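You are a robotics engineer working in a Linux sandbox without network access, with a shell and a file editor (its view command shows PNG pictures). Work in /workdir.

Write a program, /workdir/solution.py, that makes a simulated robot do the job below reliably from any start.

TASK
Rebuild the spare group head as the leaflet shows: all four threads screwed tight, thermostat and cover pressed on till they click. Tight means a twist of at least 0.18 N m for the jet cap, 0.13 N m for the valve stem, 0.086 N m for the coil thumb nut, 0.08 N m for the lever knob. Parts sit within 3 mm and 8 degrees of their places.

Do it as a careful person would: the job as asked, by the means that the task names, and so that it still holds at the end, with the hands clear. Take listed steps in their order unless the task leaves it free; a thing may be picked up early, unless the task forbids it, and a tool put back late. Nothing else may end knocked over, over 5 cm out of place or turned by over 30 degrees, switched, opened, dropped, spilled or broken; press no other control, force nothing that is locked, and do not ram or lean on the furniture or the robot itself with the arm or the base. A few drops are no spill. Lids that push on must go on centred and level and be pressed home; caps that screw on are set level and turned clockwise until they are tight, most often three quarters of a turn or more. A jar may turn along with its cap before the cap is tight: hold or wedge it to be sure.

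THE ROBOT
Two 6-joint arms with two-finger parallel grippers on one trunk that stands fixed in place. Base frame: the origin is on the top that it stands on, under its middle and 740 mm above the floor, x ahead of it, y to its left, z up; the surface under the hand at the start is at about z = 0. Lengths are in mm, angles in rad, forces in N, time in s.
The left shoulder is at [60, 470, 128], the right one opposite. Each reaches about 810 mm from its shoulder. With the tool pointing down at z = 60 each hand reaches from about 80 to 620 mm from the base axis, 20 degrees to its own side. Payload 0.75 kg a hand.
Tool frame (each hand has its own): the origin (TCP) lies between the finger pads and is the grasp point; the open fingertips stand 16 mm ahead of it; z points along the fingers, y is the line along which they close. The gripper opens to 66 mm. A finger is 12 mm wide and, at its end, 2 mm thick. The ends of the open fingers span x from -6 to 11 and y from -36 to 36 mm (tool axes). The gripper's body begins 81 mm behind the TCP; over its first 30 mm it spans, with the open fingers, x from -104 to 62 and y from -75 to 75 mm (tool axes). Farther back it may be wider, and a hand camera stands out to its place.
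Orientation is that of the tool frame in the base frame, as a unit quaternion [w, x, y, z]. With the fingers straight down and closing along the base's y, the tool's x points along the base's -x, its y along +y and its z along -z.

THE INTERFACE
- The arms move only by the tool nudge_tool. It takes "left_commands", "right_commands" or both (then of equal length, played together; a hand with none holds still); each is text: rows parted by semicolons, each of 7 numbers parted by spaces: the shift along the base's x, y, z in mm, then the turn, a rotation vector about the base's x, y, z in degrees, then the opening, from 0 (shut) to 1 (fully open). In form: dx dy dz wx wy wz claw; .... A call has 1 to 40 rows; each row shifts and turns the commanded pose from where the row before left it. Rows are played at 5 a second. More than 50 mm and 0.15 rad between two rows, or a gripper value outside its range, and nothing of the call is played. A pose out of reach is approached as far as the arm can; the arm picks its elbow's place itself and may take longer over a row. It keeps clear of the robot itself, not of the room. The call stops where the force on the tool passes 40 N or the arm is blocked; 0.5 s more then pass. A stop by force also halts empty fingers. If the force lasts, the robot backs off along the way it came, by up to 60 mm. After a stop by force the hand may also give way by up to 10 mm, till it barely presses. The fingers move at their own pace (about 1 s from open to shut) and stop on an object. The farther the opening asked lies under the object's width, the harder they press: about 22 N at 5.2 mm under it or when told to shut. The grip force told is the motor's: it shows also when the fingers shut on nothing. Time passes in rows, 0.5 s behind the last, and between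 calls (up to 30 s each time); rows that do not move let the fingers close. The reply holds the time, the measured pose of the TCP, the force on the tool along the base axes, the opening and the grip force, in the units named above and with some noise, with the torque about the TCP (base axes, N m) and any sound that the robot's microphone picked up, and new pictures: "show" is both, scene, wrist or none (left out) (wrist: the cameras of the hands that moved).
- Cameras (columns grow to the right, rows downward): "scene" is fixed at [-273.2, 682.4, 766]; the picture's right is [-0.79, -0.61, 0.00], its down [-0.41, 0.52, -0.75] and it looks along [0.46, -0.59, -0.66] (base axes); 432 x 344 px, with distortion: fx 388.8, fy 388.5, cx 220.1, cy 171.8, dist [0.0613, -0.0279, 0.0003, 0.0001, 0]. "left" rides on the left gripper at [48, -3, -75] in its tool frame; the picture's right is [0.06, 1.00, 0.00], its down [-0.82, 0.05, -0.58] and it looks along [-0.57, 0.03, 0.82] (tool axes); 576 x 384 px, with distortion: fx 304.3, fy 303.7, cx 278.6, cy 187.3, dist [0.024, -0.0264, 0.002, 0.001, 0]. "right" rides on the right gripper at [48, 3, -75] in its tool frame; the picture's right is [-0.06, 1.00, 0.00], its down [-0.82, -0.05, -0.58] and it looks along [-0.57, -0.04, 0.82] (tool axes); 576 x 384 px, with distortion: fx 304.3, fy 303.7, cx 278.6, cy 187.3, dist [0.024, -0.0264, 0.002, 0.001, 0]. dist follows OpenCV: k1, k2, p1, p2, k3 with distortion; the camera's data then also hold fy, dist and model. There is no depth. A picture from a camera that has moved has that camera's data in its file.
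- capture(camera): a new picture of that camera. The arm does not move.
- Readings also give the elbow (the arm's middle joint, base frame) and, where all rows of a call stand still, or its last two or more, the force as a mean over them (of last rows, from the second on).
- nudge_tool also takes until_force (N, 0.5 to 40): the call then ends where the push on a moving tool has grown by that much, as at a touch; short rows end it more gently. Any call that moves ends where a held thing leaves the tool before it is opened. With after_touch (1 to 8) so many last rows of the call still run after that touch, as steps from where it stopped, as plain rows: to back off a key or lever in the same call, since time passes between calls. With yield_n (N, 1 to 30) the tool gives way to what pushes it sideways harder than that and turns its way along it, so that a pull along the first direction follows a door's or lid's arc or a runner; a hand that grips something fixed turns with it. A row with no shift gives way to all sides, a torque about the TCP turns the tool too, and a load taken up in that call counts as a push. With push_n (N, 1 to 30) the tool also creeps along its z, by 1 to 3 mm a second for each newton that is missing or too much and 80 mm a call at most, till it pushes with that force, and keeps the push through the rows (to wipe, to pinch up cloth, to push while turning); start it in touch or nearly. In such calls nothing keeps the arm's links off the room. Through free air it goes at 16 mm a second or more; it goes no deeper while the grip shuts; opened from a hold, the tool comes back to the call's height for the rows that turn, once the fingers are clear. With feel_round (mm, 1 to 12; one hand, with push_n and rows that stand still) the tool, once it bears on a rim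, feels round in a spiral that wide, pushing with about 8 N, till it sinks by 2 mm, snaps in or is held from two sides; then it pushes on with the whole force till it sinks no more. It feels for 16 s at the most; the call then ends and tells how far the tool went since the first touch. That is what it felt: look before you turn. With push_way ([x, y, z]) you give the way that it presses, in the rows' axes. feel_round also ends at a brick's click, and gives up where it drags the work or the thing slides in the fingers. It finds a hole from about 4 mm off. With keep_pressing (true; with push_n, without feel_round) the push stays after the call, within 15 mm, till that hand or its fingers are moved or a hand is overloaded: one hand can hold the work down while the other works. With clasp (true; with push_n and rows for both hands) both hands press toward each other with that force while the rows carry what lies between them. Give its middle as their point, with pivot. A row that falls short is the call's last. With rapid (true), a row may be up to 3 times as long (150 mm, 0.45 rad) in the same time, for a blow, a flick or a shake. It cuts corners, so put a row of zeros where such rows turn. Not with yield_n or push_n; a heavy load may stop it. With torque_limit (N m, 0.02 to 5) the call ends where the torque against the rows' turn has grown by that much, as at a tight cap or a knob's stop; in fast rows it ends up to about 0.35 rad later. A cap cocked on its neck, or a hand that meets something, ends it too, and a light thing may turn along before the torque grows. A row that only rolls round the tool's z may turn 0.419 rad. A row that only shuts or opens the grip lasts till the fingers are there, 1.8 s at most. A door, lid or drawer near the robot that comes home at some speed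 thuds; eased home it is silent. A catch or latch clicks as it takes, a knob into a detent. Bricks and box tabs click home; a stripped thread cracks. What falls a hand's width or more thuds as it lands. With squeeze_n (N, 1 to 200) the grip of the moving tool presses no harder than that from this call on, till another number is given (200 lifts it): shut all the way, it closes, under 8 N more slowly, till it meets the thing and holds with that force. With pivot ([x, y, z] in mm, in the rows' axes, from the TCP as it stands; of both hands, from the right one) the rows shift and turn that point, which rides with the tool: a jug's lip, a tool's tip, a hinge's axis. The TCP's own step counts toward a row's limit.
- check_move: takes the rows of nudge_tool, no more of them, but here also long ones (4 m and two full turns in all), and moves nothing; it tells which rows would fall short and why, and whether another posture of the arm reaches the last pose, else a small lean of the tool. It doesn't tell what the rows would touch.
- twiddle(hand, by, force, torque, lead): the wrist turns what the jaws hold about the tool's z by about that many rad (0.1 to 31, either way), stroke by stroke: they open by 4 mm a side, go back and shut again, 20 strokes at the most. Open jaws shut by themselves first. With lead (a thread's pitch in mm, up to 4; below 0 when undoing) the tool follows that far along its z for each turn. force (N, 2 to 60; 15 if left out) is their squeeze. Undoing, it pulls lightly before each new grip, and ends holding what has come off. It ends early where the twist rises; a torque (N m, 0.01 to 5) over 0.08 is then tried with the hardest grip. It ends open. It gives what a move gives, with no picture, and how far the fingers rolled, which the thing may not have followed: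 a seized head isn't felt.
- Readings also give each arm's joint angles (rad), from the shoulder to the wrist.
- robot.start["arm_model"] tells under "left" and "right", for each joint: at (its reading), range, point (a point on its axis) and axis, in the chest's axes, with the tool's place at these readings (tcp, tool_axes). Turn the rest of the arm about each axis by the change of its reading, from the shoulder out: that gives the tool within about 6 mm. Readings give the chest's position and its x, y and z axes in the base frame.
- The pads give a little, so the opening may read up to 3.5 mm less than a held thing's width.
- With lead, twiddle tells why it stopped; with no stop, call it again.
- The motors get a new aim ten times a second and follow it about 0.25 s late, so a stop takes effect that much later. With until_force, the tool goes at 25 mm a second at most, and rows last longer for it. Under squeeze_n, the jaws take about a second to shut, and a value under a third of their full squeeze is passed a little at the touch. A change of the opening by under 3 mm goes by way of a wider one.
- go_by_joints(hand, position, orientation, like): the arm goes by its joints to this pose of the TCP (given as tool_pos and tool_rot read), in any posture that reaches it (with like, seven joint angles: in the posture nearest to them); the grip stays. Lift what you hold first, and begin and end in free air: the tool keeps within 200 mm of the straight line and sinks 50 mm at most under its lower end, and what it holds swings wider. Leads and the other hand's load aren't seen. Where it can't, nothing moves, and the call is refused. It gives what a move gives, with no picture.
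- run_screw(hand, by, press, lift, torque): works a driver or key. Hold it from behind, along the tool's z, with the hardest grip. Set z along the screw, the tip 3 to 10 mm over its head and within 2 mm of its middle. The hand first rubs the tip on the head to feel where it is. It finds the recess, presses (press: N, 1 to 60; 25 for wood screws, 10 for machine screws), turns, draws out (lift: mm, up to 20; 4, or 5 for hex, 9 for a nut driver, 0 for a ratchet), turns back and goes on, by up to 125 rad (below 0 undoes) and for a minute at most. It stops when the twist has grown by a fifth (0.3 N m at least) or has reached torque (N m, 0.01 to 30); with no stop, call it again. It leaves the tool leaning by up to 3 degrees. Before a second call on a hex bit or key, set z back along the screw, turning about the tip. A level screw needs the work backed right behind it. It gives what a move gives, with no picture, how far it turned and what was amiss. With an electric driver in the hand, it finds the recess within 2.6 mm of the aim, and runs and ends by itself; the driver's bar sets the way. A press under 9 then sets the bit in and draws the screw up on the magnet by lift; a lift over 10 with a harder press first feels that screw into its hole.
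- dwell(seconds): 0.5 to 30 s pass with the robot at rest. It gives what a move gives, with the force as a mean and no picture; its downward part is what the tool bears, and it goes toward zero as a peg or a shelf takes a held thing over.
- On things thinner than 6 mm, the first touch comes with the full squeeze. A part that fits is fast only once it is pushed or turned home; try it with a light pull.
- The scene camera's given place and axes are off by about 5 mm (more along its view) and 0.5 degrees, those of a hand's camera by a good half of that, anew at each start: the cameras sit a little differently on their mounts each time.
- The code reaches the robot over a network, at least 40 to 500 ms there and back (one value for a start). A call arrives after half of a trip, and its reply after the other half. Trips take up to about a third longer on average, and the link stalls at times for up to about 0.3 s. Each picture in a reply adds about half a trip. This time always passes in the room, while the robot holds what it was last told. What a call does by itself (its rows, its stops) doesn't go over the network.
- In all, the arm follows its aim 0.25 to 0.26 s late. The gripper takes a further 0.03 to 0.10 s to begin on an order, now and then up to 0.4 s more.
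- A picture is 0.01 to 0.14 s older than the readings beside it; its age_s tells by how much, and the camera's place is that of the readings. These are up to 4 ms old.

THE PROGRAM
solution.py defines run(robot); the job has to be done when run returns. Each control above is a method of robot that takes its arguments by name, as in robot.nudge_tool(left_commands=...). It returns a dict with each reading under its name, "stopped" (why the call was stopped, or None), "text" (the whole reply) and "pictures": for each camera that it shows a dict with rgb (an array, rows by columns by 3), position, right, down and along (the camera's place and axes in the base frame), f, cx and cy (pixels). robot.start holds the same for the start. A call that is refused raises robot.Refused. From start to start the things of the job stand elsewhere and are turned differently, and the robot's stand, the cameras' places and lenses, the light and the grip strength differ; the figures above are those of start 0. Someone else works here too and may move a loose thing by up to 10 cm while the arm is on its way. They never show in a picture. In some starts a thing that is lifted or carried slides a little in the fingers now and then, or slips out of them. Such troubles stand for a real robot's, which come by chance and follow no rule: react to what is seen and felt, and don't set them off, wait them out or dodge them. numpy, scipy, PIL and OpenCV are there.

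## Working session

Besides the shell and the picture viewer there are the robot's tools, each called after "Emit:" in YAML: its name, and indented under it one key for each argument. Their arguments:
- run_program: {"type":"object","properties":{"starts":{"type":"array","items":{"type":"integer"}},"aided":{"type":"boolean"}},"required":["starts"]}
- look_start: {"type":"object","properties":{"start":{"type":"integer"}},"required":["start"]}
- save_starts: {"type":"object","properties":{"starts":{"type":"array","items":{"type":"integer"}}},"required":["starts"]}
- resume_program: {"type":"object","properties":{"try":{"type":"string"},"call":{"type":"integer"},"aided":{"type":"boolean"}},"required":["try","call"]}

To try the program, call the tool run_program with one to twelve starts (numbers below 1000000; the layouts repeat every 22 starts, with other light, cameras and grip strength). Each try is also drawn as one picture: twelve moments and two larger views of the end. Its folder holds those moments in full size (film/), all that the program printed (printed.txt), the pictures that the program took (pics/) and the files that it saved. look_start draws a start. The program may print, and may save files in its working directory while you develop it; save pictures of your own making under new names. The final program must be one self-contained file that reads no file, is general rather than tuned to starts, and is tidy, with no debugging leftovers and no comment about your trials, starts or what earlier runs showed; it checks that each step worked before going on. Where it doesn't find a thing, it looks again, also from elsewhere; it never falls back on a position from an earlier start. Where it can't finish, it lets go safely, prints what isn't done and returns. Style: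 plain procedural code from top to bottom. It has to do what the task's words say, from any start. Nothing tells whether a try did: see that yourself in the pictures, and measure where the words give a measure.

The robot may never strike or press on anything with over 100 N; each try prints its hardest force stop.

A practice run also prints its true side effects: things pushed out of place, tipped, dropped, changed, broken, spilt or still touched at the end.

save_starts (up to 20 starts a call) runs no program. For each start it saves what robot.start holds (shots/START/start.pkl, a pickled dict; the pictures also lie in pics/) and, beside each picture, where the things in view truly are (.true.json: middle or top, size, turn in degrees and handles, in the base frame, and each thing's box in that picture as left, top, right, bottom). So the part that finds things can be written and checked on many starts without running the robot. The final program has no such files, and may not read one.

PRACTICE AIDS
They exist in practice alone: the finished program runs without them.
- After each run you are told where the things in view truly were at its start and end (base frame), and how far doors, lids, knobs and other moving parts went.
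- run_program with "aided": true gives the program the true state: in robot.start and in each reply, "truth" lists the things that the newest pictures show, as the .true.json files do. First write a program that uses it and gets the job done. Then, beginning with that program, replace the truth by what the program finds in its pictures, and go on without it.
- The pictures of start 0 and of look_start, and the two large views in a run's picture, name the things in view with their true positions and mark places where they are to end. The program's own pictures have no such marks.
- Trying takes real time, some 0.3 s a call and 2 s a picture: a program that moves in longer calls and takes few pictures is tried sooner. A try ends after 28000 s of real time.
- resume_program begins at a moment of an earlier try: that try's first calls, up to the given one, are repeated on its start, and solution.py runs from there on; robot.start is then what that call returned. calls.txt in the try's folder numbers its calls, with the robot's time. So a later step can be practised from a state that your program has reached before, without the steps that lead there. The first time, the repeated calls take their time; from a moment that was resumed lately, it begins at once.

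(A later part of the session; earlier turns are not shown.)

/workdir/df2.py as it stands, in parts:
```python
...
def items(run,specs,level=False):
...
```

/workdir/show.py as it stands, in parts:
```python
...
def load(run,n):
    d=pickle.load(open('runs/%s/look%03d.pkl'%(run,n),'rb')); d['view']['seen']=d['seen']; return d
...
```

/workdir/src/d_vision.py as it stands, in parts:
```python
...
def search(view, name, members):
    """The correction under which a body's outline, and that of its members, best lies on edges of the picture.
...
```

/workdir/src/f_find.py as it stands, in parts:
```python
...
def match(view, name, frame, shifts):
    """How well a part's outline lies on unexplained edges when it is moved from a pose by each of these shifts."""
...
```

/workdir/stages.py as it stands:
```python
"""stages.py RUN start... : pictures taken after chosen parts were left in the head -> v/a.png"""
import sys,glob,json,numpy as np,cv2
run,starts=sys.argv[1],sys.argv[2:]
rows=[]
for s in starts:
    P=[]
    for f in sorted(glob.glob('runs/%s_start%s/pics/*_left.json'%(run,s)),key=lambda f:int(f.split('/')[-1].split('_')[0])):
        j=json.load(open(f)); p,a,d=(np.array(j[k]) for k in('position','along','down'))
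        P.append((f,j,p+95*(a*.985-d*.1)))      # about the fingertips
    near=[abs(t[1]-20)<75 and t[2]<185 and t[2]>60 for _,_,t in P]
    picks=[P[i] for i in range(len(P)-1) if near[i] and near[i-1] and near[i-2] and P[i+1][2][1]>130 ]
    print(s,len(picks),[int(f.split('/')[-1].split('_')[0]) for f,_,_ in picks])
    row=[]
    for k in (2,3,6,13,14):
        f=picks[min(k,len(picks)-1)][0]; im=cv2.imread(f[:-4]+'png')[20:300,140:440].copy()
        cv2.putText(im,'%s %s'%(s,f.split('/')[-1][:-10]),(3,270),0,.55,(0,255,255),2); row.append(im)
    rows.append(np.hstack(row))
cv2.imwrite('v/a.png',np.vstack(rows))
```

View /workdir/v/st1.png

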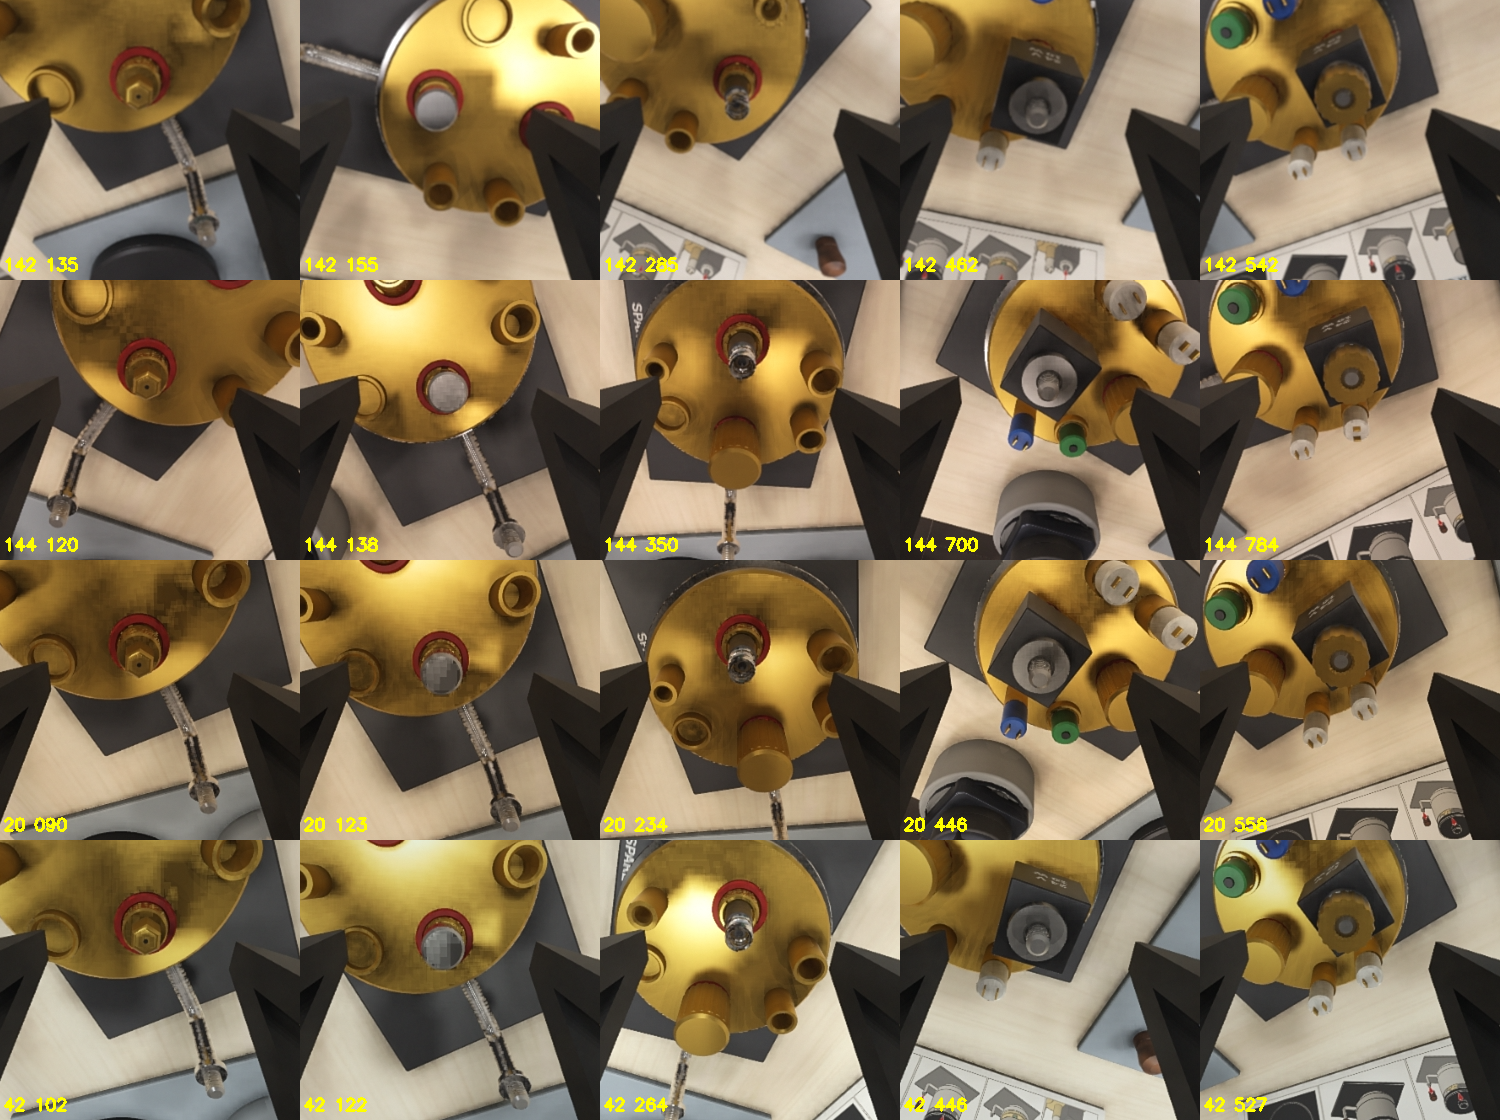

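View /workdir/v/st2.png

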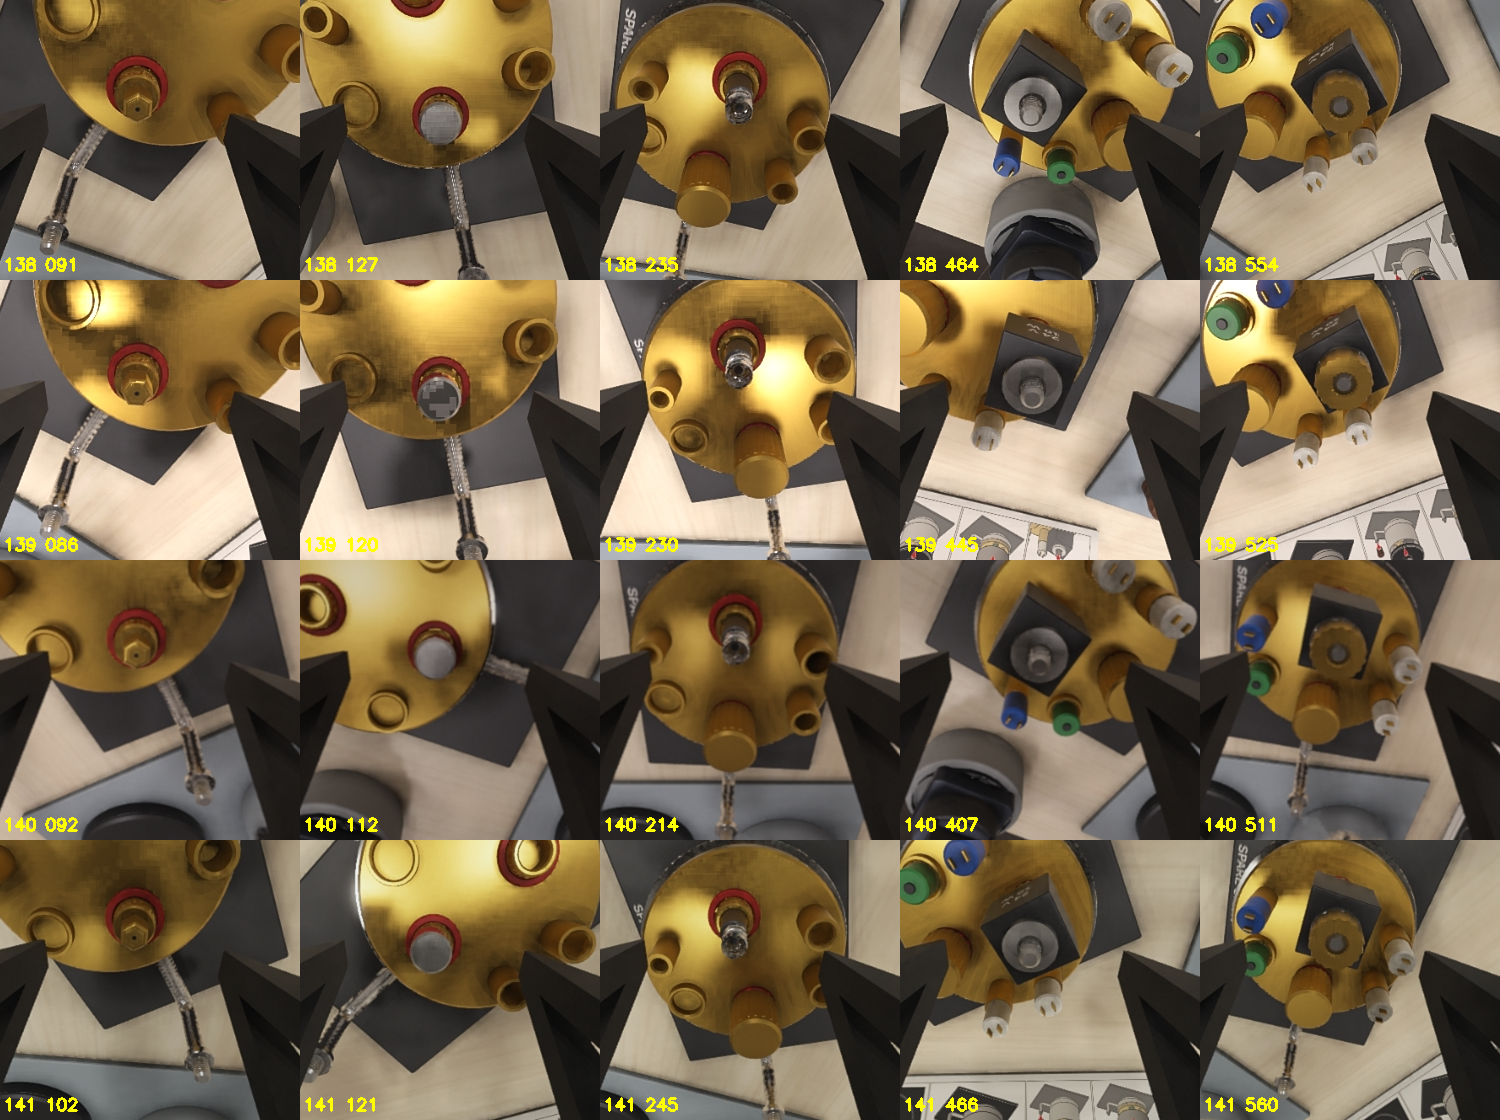

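View /workdir/v/st3.png

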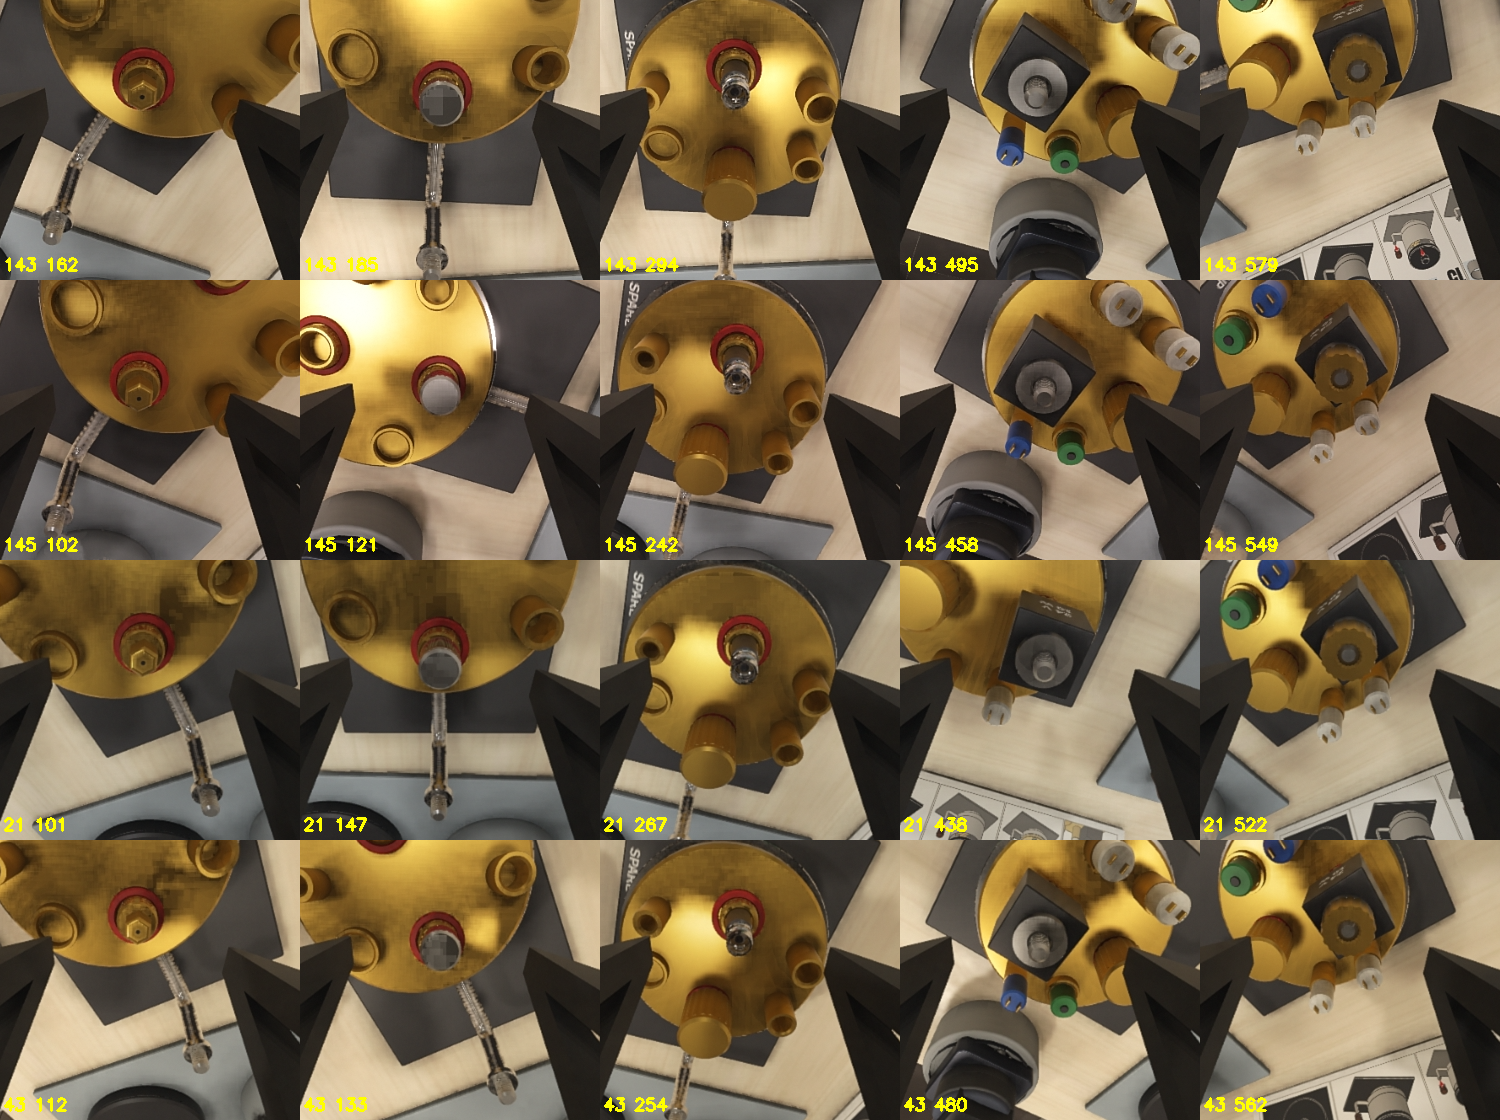

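```bash
cd /workdir; cat > tight.py <<'E'
import glob,re,sys,pickle,collections,numpy as np
R=collections.defaultdict(list); F=[]
for d in sorted(glob.glob('runs/%s*'%sys.argv[1])):
    part=None; seq=[]
    for l in open(d+'/log.txt'):
        m=re.match(r'== (\w+) (?:left |right )?([a-z ]+?)  call',l)
        if m or l.startswith('END'):
            if part and seq: R[part].append((sorted(seq)[-1],sorted(seq)[-2],len(seq)))
            part=m.group(2) if m and m.group(1)=='screw' else None; seq=[]
        m=re.search(r' RO (\S+) t\d+ -> (\w+) (\S+) tw (\S+) w(\S+)',l)
        if m and part:
            if abs(float(m.group(1)))<.79: seq.append(float(m.group(4)))
            elif float(m.group(1))<0: F.append(float(m.group(4)))
for p,v in R.items(): v=np.array(v); print(p,'peak min %.2f med %.2f max %.2f; second min %.2f; steps'%(v[:,0].min(),np.median(v[:,0]),v[:,0].max(),v[:,1].min()),v[:,2].astype(int))
print('open-finger twist reading (friction only):',np.percentile(F,[0,1,50,99,100]))
def calls(d):
    with open(d+'/calls.pkl','rb') as f:
        while 1:
            try: yield pickle.load(f)
            except Exception: return
out=[];heard=collections.Counter()
for d in sorted(glob.glob('runs/%s*'%sys.argv[1])):
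    Y=[];h=[]
    for n,c,k,r,a in calls(d):
        if r.get('heard'): h.append(r['heard'].split(',')[0][:12])
        for x in r.get('truth') or []:
            if 'spare' in x['name']: H=x
        for x in r.get('truth') or []:
            if 'solenoid' in x['name'] and x['foot_top_z'][0]==80: Y.append((x['yaw']-H['yaw']+180)%360-180)
    out.append((Y[0],Y[-1]) if Y else None); heard[' '.join(h)]+=1
print('coil yaw vs head (placed, last):',out); print(heard)
E
python3 tight.py 029; python3 tight.py 026
```

```text
jet cap peak min 0.28 med 0.32 max 0.43; second min 0.27; steps [ 3  3  5  2 11 19  2 36 10 12  2  4]
valve stem peak min 0.27 med 0.32 max 0.35; second min 0.22; steps [ 2 21  2 12 19  6 15 12  6  4  2  5]
thumb nut peak min 0.18 med 0.23 max 0.25; second min 0.17; steps [ 2 11 17  3  2  2  5  3 10  4  2 12]
lever knob peak min 0.16 med 0.22 max 0.44; second min 0.16; steps [ 2 10  4 14  6 14  2 12  6  4  9  2]
open-finger twist reading (friction only): [-0.06 -0.05  0.    0.05  0.05]
coil yaw vs head (placed, last): [(-1.0, -1.0), (0.0, -2.0), (0.0, -1.0), (0.0, 0.0), (0.0, 0.0), (1.0, 0.0), (1.0, -1.0), (0.0, 0.0), (0.0, 0.0), (0.0, -1.0), (0.0, 0.0), (1.0, 0.0)]
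Counter({'snap snap': 11, 'snap thud snap': 1})
jet cap peak min 0.29 med 0.35 max 0.41; second min 0.27; steps [ 2 12  9 11 18  4  8  7  4  2  3 21]
valve stem peak min 0.23 med 0.29 max 0.46; second min 0.21; steps [ 2  2  8  9  7  2 10  4  3  4  4  6]
thumb nut peak min 0.18 med 0.20 max 0.24; second min 0.17; steps [ 2 12  4  6  5  3 11  6 12  6 10  5]
lever knob peak min 0.17 med 0.26 max 0.45; second min 0.16; steps [12  2  4  6  2  2  3  2  4  9 11]
open-finger twist reading (friction only): [-0.07 -0.05  0.    0.05  0.06]Traceback (most recent call last):
  File "/workdir/tight.py", line 24, in <module>
    for n,c,k,r,a in calls(d):
                     ~~~~~^^^
  File "/workdir/tight.py", line 17, in calls
    with open(d+'/calls.pkl','rb') as f:
         ~~~~^^^^^^^^^^^^^^^^^^^^^
FileNotFoundError: [Errno 2] No such file or directory: 'runs/026_start72/calls.pkl'
```

```bash
cd /workdir; cmp solution.py final_030.py && echo unchanged
```

```text
unchanged
```

Emit:
run_program:
  starts: [146,147,148,149,150,151,154,155,156,157,158,159]

```text
start 146: the program ran to its end; ended at 959 s after 620 calls; force stops 0; side effects: none; picture: runs/031_start146/film.png
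truly, at the start (base frame, mm): spare group head middle [167.0, -13.0, 50.0], turned -82.0 degrees; red seal middle [12.0, 239.0, 17.0], turned -90.0 degrees; red seal middle [12.0, 187.0, 17.0], turned -90.0 degrees; mesh strainer middle [12.0, 343.0, 16.0], turned -90.0 degrees; heater cartridge middle [124.0, 343.0, 27.0], turned -90.0 degrees; heater cartridge middle [124.0, 291.0, 27.0], turned -90.0 degrees; solenoid coil middle [190.0, 333.0, 24.0], turned -90.0 degrees; thick washer middle [190.0, 270.0, 17.0], turned -90.0 degrees; chrome jacket middle [224.0, -258.0, 48.0], turned -93.0 degrees; jet cap middle [68.0, 343.0, 23.0], turned -90.0 degrees; valve stem middle [68.0, 187.0, 38.0], turned -90.0 degrees; safety thermostat middle [124.0, 187.0, 18.0], turned -90.0 degrees; coil thumb nut middle [190.0, 210.0, 14.0], turned -90.0 degrees; group cover middle [67.0, -235.0, 25.0], turned -93.0 degrees; lever knob middle [260.0, 210.0, 27.0], turned -90.0 degrees; green t-shirt middle [253.0, 633.0, 44.0]
truly, at the end (base frame, mm): spare group head middle [167.0, -13.0, 50.0], turned -82.0 degrees; chrome jacket middle [164.0, 6.0, 90.0], turned -88.0 degrees; group cover middle [164.0, 6.0, 135.0], turned -85.0 degrees; lever knob middle [179.0, -95.0, 107.0], turned 173.0 degrees; group head parts board middle [138.0, 272.0, 11.0], turned -91.0 degrees; group head fittings board middle [144.0, -254.0, 4.0], turned -93.0 degrees; group head leaflet middle [435.0, 28.0, 133.0], turned -92.0 degrees; green t-shirt middle [253.0, 633.0, 44.0]
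The group head is rebuilt.

start 147: the program ran to its end; ended at 996 s after 657 calls; force stops 0; side effects: none; picture: runs/031_start147/film.png
truly, at the start (base frame, mm): spare group head middle [165.0, 11.0, 50.0], turned -84.0 degrees; red seal middle [12.0, 239.0, 17.0], turned -90.0 degrees; red seal middle [12.0, 187.0, 17.0], turned -90.0 degrees; brass jet middle [12.0, 291.0, 19.0], turned -90.0 degrees; mesh strainer middle [12.0, 343.0, 16.0], turned -90.0 degrees; valve plunger middle [68.0, 291.0, 25.0], turned -90.0 degrees; valve spring middle [68.0, 239.0, 15.0], turned -90.0 degrees; heater cartridge middle [124.0, 343.0, 27.0], turned -90.0 degrees; heater cartridge middle [124.0, 291.0, 27.0], turned -90.0 degrees; temperature probe middle [124.0, 239.0, 28.0], turned -90.0 degrees; solenoid coil middle [190.0, 333.0, 24.0], turned -90.0 degrees; thick washer middle [190.0, 270.0, 17.0], turned -90.0 degrees; chrome jacket middle [220.0, -252.0, 48.0], turned -92.0 degrees; jet cap middle [68.0, 343.0, 23.0], turned -90.0 degrees; valve stem middle [68.0, 187.0, 38.0], turned -90.0 degrees; safety thermostat middle [124.0, 187.0, 18.0], turned -90.0 degrees
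truly, at the end (base frame, mm): spare group head middle [165.0, 11.0, 50.0], turned -84.0 degrees; chrome jacket middle [163.0, 30.0, 90.0], turned -85.0 degrees; group cover middle [163.0, 30.0, 135.0], turned -85.0 degrees; lever knob middle [174.0, -72.0, 107.0], turned -82.0 degrees; group head parts board middle [140.0, 271.0, 11.0], turned -91.0 degrees; group head fittings board middle [140.0, -250.0, 4.0], turned -92.0 degrees; group head leaflet middle [446.0, -35.0, 133.0], turned -94.0 degrees; green t-shirt middle [253.0, 633.0, 44.0]
jacket: the jacket is not where it was
The group head is rebuilt.

start 148: the program ran to its end; ended at 1064 s after 643 calls; force stops 0; side effects: none; picture: runs/031_start148/film.png
truly, at the start (base frame, mm): spare group head middle [169.0, 29.0, 50.0], turned -85.0 degrees; red seal middle [12.0, 239.0, 17.0], turned -90.0 degrees; red seal middle [12.0, 187.0, 17.0], turned -90.0 degrees; mesh strainer middle [12.0, 343.0, 16.0], turned -90.0 degrees; heater cartridge middle [124.0, 343.0, 27.0], turned -90.0 degrees; heater cartridge middle [124.0, 291.0, 27.0], turned -90.0 degrees; solenoid coil middle [190.0, 333.0, 24.0], turned -90.0 degrees; thick washer middle [190.0, 270.0, 17.0], turned -90.0 degrees; chrome jacket middle [221.0, -249.0, 48.0], turned -90.0 degrees; jet cap middle [68.0, 343.0, 23.0], turned -90.0 degrees; valve stem middle [68.0, 187.0, 38.0], turned -90.0 degrees; safety thermostat middle [124.0, 187.0, 18.0], turned -90.0 degrees; coil thumb nut middle [190.0, 210.0, 14.0], turned -90.0 degrees; group cover middle [63.0, -235.0, 25.0], turned -90.0 degrees; lever knob middle [260.0, 210.0, 27.0], turned -90.0 degrees; green t-shirt middle [253.0, 633.0, 44.0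]
truly, at the end (base frame, mm): spare group head middle [169.0, 29.0, 50.0], turned -85.0 degrees; chrome jacket middle [167.0, 47.0, 90.0], turned -86.0 degrees; group cover middle [167.0, 48.0, 135.0], turned -84.0 degrees; lever knob middle [176.0, -54.0, 107.0], turned -84.0 degrees; group head fittings board middle [141.0, -249.0, 4.0], turned -90.0 degrees; group head parts board middle [140.0, 268.0, 11.0], turned -90.0 degrees; group head leaflet middle [428.0, 57.0, 133.0], turned -93.0 degrees; green t-shirt middle [253.0, 633.0, 44.0]
The group head is rebuilt.

start 149: the program ran to its end; ended at 1020 s after 618 calls; force stops 0; side effects: none; picture: runs/031_start149/film.png
truly, at the start (base frame, mm): spare group head middle [161.0, 31.0, 50.0], turned -89.0 degrees; red seal middle [15.0, 237.0, 17.0], turned -91.0 degrees; red seal middle [15.0, 185.0, 17.0], turned -91.0 degrees; brass jet middle [16.0, 289.0, 19.0], turned -91.0 degrees; mesh strainer middle [17.0, 341.0, 16.0], turned -91.0 degrees; valve plunger middle [72.0, 289.0, 25.0], turned -91.0 degrees; heater cartridge middle [129.0, 340.0, 27.0], turned -91.0 degrees; heater cartridge middle [128.0, 288.0, 27.0], turned -91.0 degrees; temperature probe middle [127.0, 236.0, 28.0], turned -91.0 degrees; solenoid coil middle [195.0, 329.0, 24.0], turned -91.0 degrees; thick washer middle [194.0, 266.0, 17.0], turned -91.0 degrees; chrome jacket middle [226.0, -255.0, 48.0], turned -93.0 degrees; jet cap middle [73.0, 341.0, 23.0], turned -91.0 degrees; valve stem middle [71.0, 185.0, 38.0], turned -91.0 degrees; safety thermostat middle [127.0, 184.0, 18.0], turned -91.0 degrees; coil thumb nut middle [193.0, 206.0, 14.0], turned -91.0 degrees
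truly, at the end (base frame, mm): spare group head middle [161.0, 31.0, 50.0], turned -89.0 degrees; chrome jacket middle [161.0, 50.0, 90.0], turned -98.0 degrees; group cover middle [161.0, 50.0, 135.0], turned -93.0 degrees; lever knob middle [163.0, -52.0, 107.0], turned -99.0 degrees; group head parts board middle [143.0, 269.0, 11.0], turned -92.0 degrees; group head fittings board middle [146.0, -250.0, 4.0], turned -93.0 degrees; green t-shirt middle [253.0, 633.0, 44.0]; group head leaflet middle [445.0, -12.0, 133.0], turned -90.0 degrees
jet cap: the jet cap is not where it was
The group head is rebuilt.

start 150: the program ran to its end; ended at 953 s after 619 calls; force stops 0; side effects: none; picture: runs/031_start150/film.png
truly, at the start (base frame, mm): spare group head middle [166.0, 16.0, 50.0], turned -97.0 degrees; red seal middle [12.0, 239.0, 17.0], turned -90.0 degrees; red seal middle [12.0, 187.0, 17.0], turned -90.0 degrees; brass jet middle [12.0, 291.0, 19.0], turned -90.0 degrees; mesh strainer middle [12.0, 343.0, 16.0], turned -90.0 degrees; valve plunger middle [68.0, 291.0, 25.0], turned -90.0 degrees; valve spring middle [68.0, 239.0, 15.0], turned -90.0 degrees; heater cartridge middle [124.0, 343.0, 27.0], turned -90.0 degrees; heater cartridge middle [124.0, 291.0, 27.0], turned -90.0 degrees; temperature probe middle [124.0, 239.0, 28.0], turned -90.0 degrees; solenoid coil middle [190.0, 333.0, 24.0], turned -90.0 degrees; thick washer middle [190.0, 270.0, 17.0], turned -90.0 degrees; chrome jacket middle [212.0, -247.0, 48.0], turned -91.0 degrees; jet cap middle [68.0, 343.0, 23.0], turned -90.0 degrees; valve stem middle [68.0, 187.0, 38.0], turned -90.0 degrees; safety thermostat middle [124.0, 187.0,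 18.0], turned -90.0 degrees
truly, at the end (base frame, mm): spare group head middle [166.0, 16.0, 50.0], turned -97.0 degrees; chrome jacket middle [169.0, 35.0, 90.0], turned -103.0 degrees; group cover middle [168.0, 35.0, 135.0], turned -98.0 degrees; lever knob middle [155.0, -67.0, 107.0], turned -98.0 degrees; group head fittings board middle [132.0, -246.0, 4.0], turned -91.0 degrees; group head parts board middle [139.0, 271.0, 11.0], turned -91.0 degrees; group head leaflet middle [439.0, -28.0, 133.0], turned -85.0 degrees; green t-shirt middle [253.0, 633.0, 44.0]
jet: it slipped out of the fingers
The group head is rebuilt.

start 151: the program ran to its end; ended at 1018 s after 683 calls; force stops 0; side effects: none; picture: runs/031_start151/film.png
truly, at the start (base frame, mm): spare group head middle [165.0, 8.0, 50.0], turned -97.0 degrees; red seal middle [12.0, 239.0, 17.0], turned -90.0 degrees; red seal middle [12.0, 187.0, 17.0], turned -90.0 degrees; brass jet middle [12.0, 291.0, 19.0], turned -90.0 degrees; mesh strainer middle [12.0, 343.0, 16.0], turned -90.0 degrees; valve plunger middle [68.0, 291.0, 25.0], turned -90.0 degrees; valve spring middle [68.0, 239.0, 15.0], turned -90.0 degrees; heater cartridge middle [124.0, 343.0, 27.0], turned -90.0 degrees; heater cartridge middle [124.0, 291.0, 27.0], turned -90.0 degrees; temperature probe middle [124.0, 239.0, 28.0], turned -90.0 degrees; solenoid coil middle [190.0, 333.0, 24.0], turned -90.0 degrees; thick washer middle [190.0, 270.0, 17.0], turned -90.0 degrees; chrome jacket middle [219.0, -252.0, 48.0], turned -94.0 degrees; jet cap middle [68.0, 343.0, 23.0], turned -90.0 degrees; valve stem middle [68.0, 187.0, 38.0], turned -90.0 degrees; safety thermostat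 middle [124.0, 187.0, 18.0], turned -90.0 degrees
truly, at the end (base frame, mm): spare group head middle [165.0, 8.0, 50.0], turned -97.0 degrees; chrome jacket middle [168.0, 27.0, 90.0], turned -104.0 degrees; group cover middle [167.0, 27.0, 135.0], turned -102.0 degrees; lever knob middle [154.0, -74.0, 107.0], turned -113.0 degrees; group head parts board middle [137.0, 277.0, 11.0], turned -91.0 degrees; group head fittings board middle [139.0, -247.0, 4.0], turned -94.0 degrees; group head leaflet middle [430.0, 10.0, 133.0], turned -93.0 degrees; green t-shirt middle [253.0, 633.0, 44.0]
The group head is rebuilt.

start 154: the program ran to its end; ended at 946 s after 611 calls; force stops 0; side effects: none; picture: runs/031_start154/film.png
truly, at the start (base frame, mm): spare group head middle [143.0, 5.0, 50.0], turned -90.0 degrees; red seal middle [12.0, 239.0, 17.0], turned -90.0 degrees; red seal middle [12.0, 187.0, 17.0], turned -90.0 degrees; brass jet middle [12.0, 291.0, 19.0], turned -90.0 degrees; mesh strainer middle [12.0, 343.0, 16.0], turned -90.0 degrees; valve plunger middle [68.0, 291.0, 25.0], turned -90.0 degrees; valve spring middle [68.0, 239.0, 15.0], turned -90.0 degrees; heater cartridge middle [124.0, 343.0, 27.0], turned -90.0 degrees; heater cartridge middle [124.0, 291.0, 27.0], turned -90.0 degrees; temperature probe middle [124.0, 239.0, 28.0], turned -90.0 degrees; solenoid coil middle [190.0, 333.0, 24.0], turned -90.0 degrees; thick washer middle [190.0, 270.0, 17.0], turned -90.0 degrees; chrome jacket middle [220.0, -245.0, 48.0], turned -90.0 degrees; jet cap middle [68.0, 343.0, 23.0], turned -90.0 degrees; valve stem middle [68.0, 187.0, 38.0], turned -90.0 degrees; safety thermostat middle [124.0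, 187.0, 18.0], turned -90.0 degrees
truly, at the end (base frame, mm): spare group head middle [143.0, 5.0, 50.0], turned -90.0 degrees; chrome jacket middle [142.0, 25.0, 90.0], turned -95.0 degrees; group cover middle [143.0, 24.0, 135.0], turned -91.0 degrees; lever knob middle [142.0, -78.0, 107.0], turned -82.0 degrees; group head parts board middle [137.0, 273.0, 11.0], turned -91.0 degrees; group head fittings board middle [140.0, -245.0, 4.0], turned -90.0 degrees; group head leaflet middle [421.0, 4.0, 133.0], turned -89.0 degrees; green t-shirt middle [253.0, 633.0, 44.0]
The group head is rebuilt.

start 155: the program ran to its end; ended at 1190 s after 688 calls; force stops 0; side effects: none; picture: runs/031_start155/film.png
truly, at the start (base frame, mm): spare group head middle [147.0, 15.0, 50.0], turned -81.0 degrees; red seal middle [12.0, 239.0, 17.0], turned -90.0 degrees; red seal middle [12.0, 187.0, 17.0], turned -90.0 degrees; brass jet middle [12.0, 291.0, 19.0], turned -90.0 degrees; mesh strainer middle [12.0, 343.0, 16.0], turned -90.0 degrees; valve plunger middle [68.0, 291.0, 25.0], turned -90.0 degrees; valve spring middle [68.0, 239.0, 15.0], turned -90.0 degrees; heater cartridge middle [124.0, 343.0, 27.0], turned -90.0 degrees; heater cartridge middle [124.0, 291.0, 27.0], turned -90.0 degrees; temperature probe middle [124.0, 239.0, 28.0], turned -90.0 degrees; solenoid coil middle [190.0, 333.0, 24.0], turned -90.0 degrees; thick washer middle [190.0, 270.0, 17.0], turned -90.0 degrees; chrome jacket middle [215.0, -245.0, 48.0], turned -94.0 degrees; jet cap middle [68.0, 343.0, 23.0], turned -90.0 degrees; valve stem middle [68.0, 187.0, 38.0], turned -90.0 degrees; safety thermostat middle [124.0, 187.0, 18.0],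 turned -90.0 degrees
truly, at the end (base frame, mm): spare group head middle [147.0, 15.0, 50.0], turned -81.0 degrees; chrome jacket middle [144.0, 34.0, 90.0], turned -88.0 degrees; group cover middle [144.0, 34.0, 135.0], turned -85.0 degrees; lever knob middle [160.0, -67.0, 107.0], turned -80.0 degrees; group head parts board middle [139.0, 270.0, 11.0], turned -91.0 degrees; group head fittings board middle [135.0, -239.0, 4.0], turned -94.0 degrees; group head leaflet middle [432.0, 43.0, 133.0], turned -89.0 degrees
The group head is rebuilt.

start 156: the program ran to its end; ended at 933 s after 605 calls; force stops 0; side effects: none; picture: runs/031_start156/film.png
truly, at the start (base frame, mm): spare group head middle [175.0, 12.0, 50.0], turned -85.0 degrees; red seal middle [12.0, 239.0, 17.0], turned -90.0 degrees; red seal middle [12.0, 187.0, 17.0], turned -90.0 degrees; brass jet middle [12.0, 291.0, 19.0], turned -90.0 degrees; mesh strainer middle [12.0, 343.0, 16.0], turned -90.0 degrees; valve plunger middle [68.0, 291.0, 25.0], turned -90.0 degrees; valve spring middle [68.0, 239.0, 15.0], turned -90.0 degrees; heater cartridge middle [124.0, 343.0, 27.0], turned -90.0 degrees; heater cartridge middle [124.0, 291.0, 27.0], turned -90.0 degrees; temperature probe middle [124.0, 239.0, 28.0], turned -90.0 degrees; solenoid coil middle [190.0, 333.0, 24.0], turned -90.0 degrees; thick washer middle [190.0, 270.0, 17.0], turned -90.0 degrees; chrome jacket middle [217.0, -240.0, 48.0], turned -91.0 degrees; jet cap middle [68.0, 343.0, 23.0], turned -90.0 degrees; valve stem middle [68.0, 187.0, 38.0], turned -90.0 degrees; safety thermostat middle [124.0, 187.0, 18.0], turned -90.0 degrees
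truly, at the end (base frame, mm): spare group head middle [175.0, 12.0, 50.0], turned -85.0 degrees; chrome jacket middle [174.0, 31.0, 90.0], turned -87.0 degrees; group cover middle [173.0, 31.0, 135.0], turned -84.0 degrees; lever knob middle [182.0, -70.0, 107.0], turned -100.0 degrees; group head parts board middle [140.0, 271.0, 11.0], turned -91.0 degrees; group head fittings board middle [137.0, -239.0, 4.0], turned -91.0 degrees; group head leaflet middle [443.0, -23.0, 133.0], turned -93.0 degrees
The group head is rebuilt.

start 157: the program ran to its end; ended at 1039 s after 613 calls; force stops 0; side effects: none; picture: runs/031_start157/film.png
truly, at the start (base frame, mm): spare group head middle [155.0, 22.0, 50.0], turned -88.0 degrees; red seal middle [12.0, 239.0, 17.0], turned -90.0 degrees; red seal middle [12.0, 187.0, 17.0], turned -90.0 degrees; brass jet middle [12.0, 291.0, 19.0], turned -90.0 degrees; mesh strainer middle [12.0, 343.0, 16.0], turned -90.0 degrees; valve plunger middle [68.0, 291.0, 25.0], turned -90.0 degrees; valve spring middle [68.0, 239.0, 15.0], turned -90.0 degrees; heater cartridge middle [124.0, 343.0, 27.0], turned -90.0 degrees; heater cartridge middle [124.0, 291.0, 27.0], turned -90.0 degrees; temperature probe middle [124.0, 239.0, 28.0], turned -90.0 degrees; solenoid coil middle [190.0, 333.0, 24.0], turned -90.0 degrees; thick washer middle [190.0, 270.0, 17.0], turned -90.0 degrees; chrome jacket middle [220.0, -245.0, 48.0], turned -90.0 degrees; jet cap middle [68.0, 343.0, 23.0], turned -90.0 degrees; valve stem middle [68.0, 187.0, 38.0], turned -90.0 degrees; safety thermostat middle [124.0, 187.0, 18.0], turned -90.0 degrees
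truly, at the end (base frame, mm): spare group head middle [155.0, 22.0, 50.0], turned -88.0 degrees; chrome jacket middle [154.0, 40.0, 90.0], turned -90.0 degrees; group cover middle [155.0, 41.0, 135.0], turned -87.0 degrees; lever knob middle [159.0, -61.0, 107.0], turned -86.0 degrees; group head parts board middle [138.0, 273.0, 11.0], turned -91.0 degrees; group head fittings board middle [140.0, -245.0, 4.0], turned -90.0 degrees; group head leaflet middle [429.0, -43.0, 133.0], turned -94.0 degrees
valve stem: it slipped out of the fingers
The group head is rebuilt.

start 158: the program ran to its end; ended at 1148 s after 706 calls; force stops 0; side effects: none; picture: runs/031_start158/film.png
truly, at the start (base frame, mm): spare group head middle [160.0, -15.0, 50.0], turned -88.0 degrees; red seal middle [12.0, 239.0, 17.0], turned -90.0 degrees; red seal middle [12.0, 187.0, 17.0], turned -90.0 degrees; mesh strainer middle [12.0, 343.0, 16.0], turned -90.0 degrees; valve plunger middle [68.0, 291.0, 25.0], turned -90.0 degrees; solenoid coil middle [190.0, 333.0, 24.0], turned -90.0 degrees; thick washer middle [190.0, 270.0, 17.0], turned -90.0 degrees; chrome jacket middle [224.0, -247.0, 48.0], turned -91.0 degrees; jet cap middle [68.0, 343.0, 23.0], turned -90.0 degrees; valve stem middle [68.0, 187.0, 38.0], turned -90.0 degrees; safety thermostat middle [124.0, 187.0, 18.0], turned -90.0 degrees; coil thumb nut middle [190.0, 210.0, 14.0], turned -90.0 degrees; group cover middle [67.0, -230.0, 25.0], turned -91.0 degrees; lever knob middle [260.0, 210.0, 27.0], turned -90.0 degrees; green t-shirt middle [253.0, 633.0, 44.0]; group head parts board middle [140.0, 265.0, 11.0], turned -90.0 degrees
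truly, at the end (base frame, mm): spare group head middle [160.0, -15.0, 50.0], turned -88.0 degrees; chrome jacket middle [160.0, 4.0, 90.0], turned -92.0 degrees; group cover middle [159.0, 4.0, 135.0], turned -90.0 degrees; lever knob middle [163.0, -98.0, 107.0], turned -178.0 degrees; group head parts board middle [139.0, 273.0, 11.0], turned -91.0 degrees; group head fittings board middle [144.0, -246.0, 4.0], turned -91.0 degrees; green t-shirt middle [253.0, 633.0, 44.0]; group head leaflet middle [447.0, 13.0, 133.0], turned -96.0 degrees
jet cap: it slipped out of the fingers
The group head is rebuilt.

start 159: the program ran to its end; ended at 983 s after 621 calls; force stops 0; side effects: none; picture: runs/031_start159/film.png
truly, at the start (base frame, mm): spare group head middle [167.0, -7.0, 50.0], turned -101.0 degrees; red seal middle [9.0, 246.0, 17.0], turned -91.0 degrees; red seal middle [8.0, 194.0, 17.0], turned -91.0 degrees; brass jet middle [10.0, 298.0, 19.0], turned -91.0 degrees; mesh strainer middle [11.0, 350.0, 16.0], turned -91.0 degrees; valve plunger middle [66.0, 296.0, 25.0], turned -91.0 degrees; valve spring middle [65.0, 244.0, 15.0], turned -91.0 degrees; heater cartridge middle [123.0, 347.0, 27.0], turned -91.0 degrees; heater cartridge middle [122.0, 295.0, 27.0], turned -91.0 degrees; temperature probe middle [121.0, 243.0, 28.0], turned -91.0 degrees; solenoid coil middle [189.0, 336.0, 24.0], turned -91.0 degrees; thick washer middle [188.0, 273.0, 17.0], turned -91.0 degrees; chrome jacket middle [233.0, -248.0, 48.0], turned -90.0 degrees; jet cap middle [67.0, 348.0, 23.0], turned -91.0 degrees; valve stem middle [64.0, 192.0, 38.0], turned -91.0 degrees; safety thermostat middle [120.0, 191.0, 18.0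], turned -91.0 degrees
truly, at the end (base frame, mm): spare group head middle [167.0, -7.0, 50.0], turned -101.0 degrees; chrome jacket middle [171.0, 12.0, 90.0], turned -102.0 degrees; group cover middle [171.0, 12.0, 135.0], turned -101.0 degrees; lever knob middle [151.0, -88.0, 107.0], turned -118.0 degrees; group head fittings board middle [153.0, -249.0, 4.0], turned -90.0 degrees; group head parts board middle [137.0, 274.0, 11.0], turned -92.0 degrees; group head leaflet middle [444.0, -15.0, 133.0], turned -89.0 degrees; green t-shirt middle [253.0, 633.0, 44.0]
The group head is rebuilt.
```

```bash
cd /workdir; python3 stages.py 031 150 157 158 149 | cut -c1-8; cp v/a.png v/st4.png; python3 stages.py 031 146 147 148 151 | cut -c1-8; cp v/a.png v/st5.png; python3 stages.py 031 154 155 156 159 | cut -c1-8; cp v/a.png v/st6.png
```

```text
150 15 [
157 15 [
158 15 [
149 15 [
146 15 [
147 15 [
148 15 [
151 15 [
154 15 [
155 15 [
156 15 [
159 15 [
```

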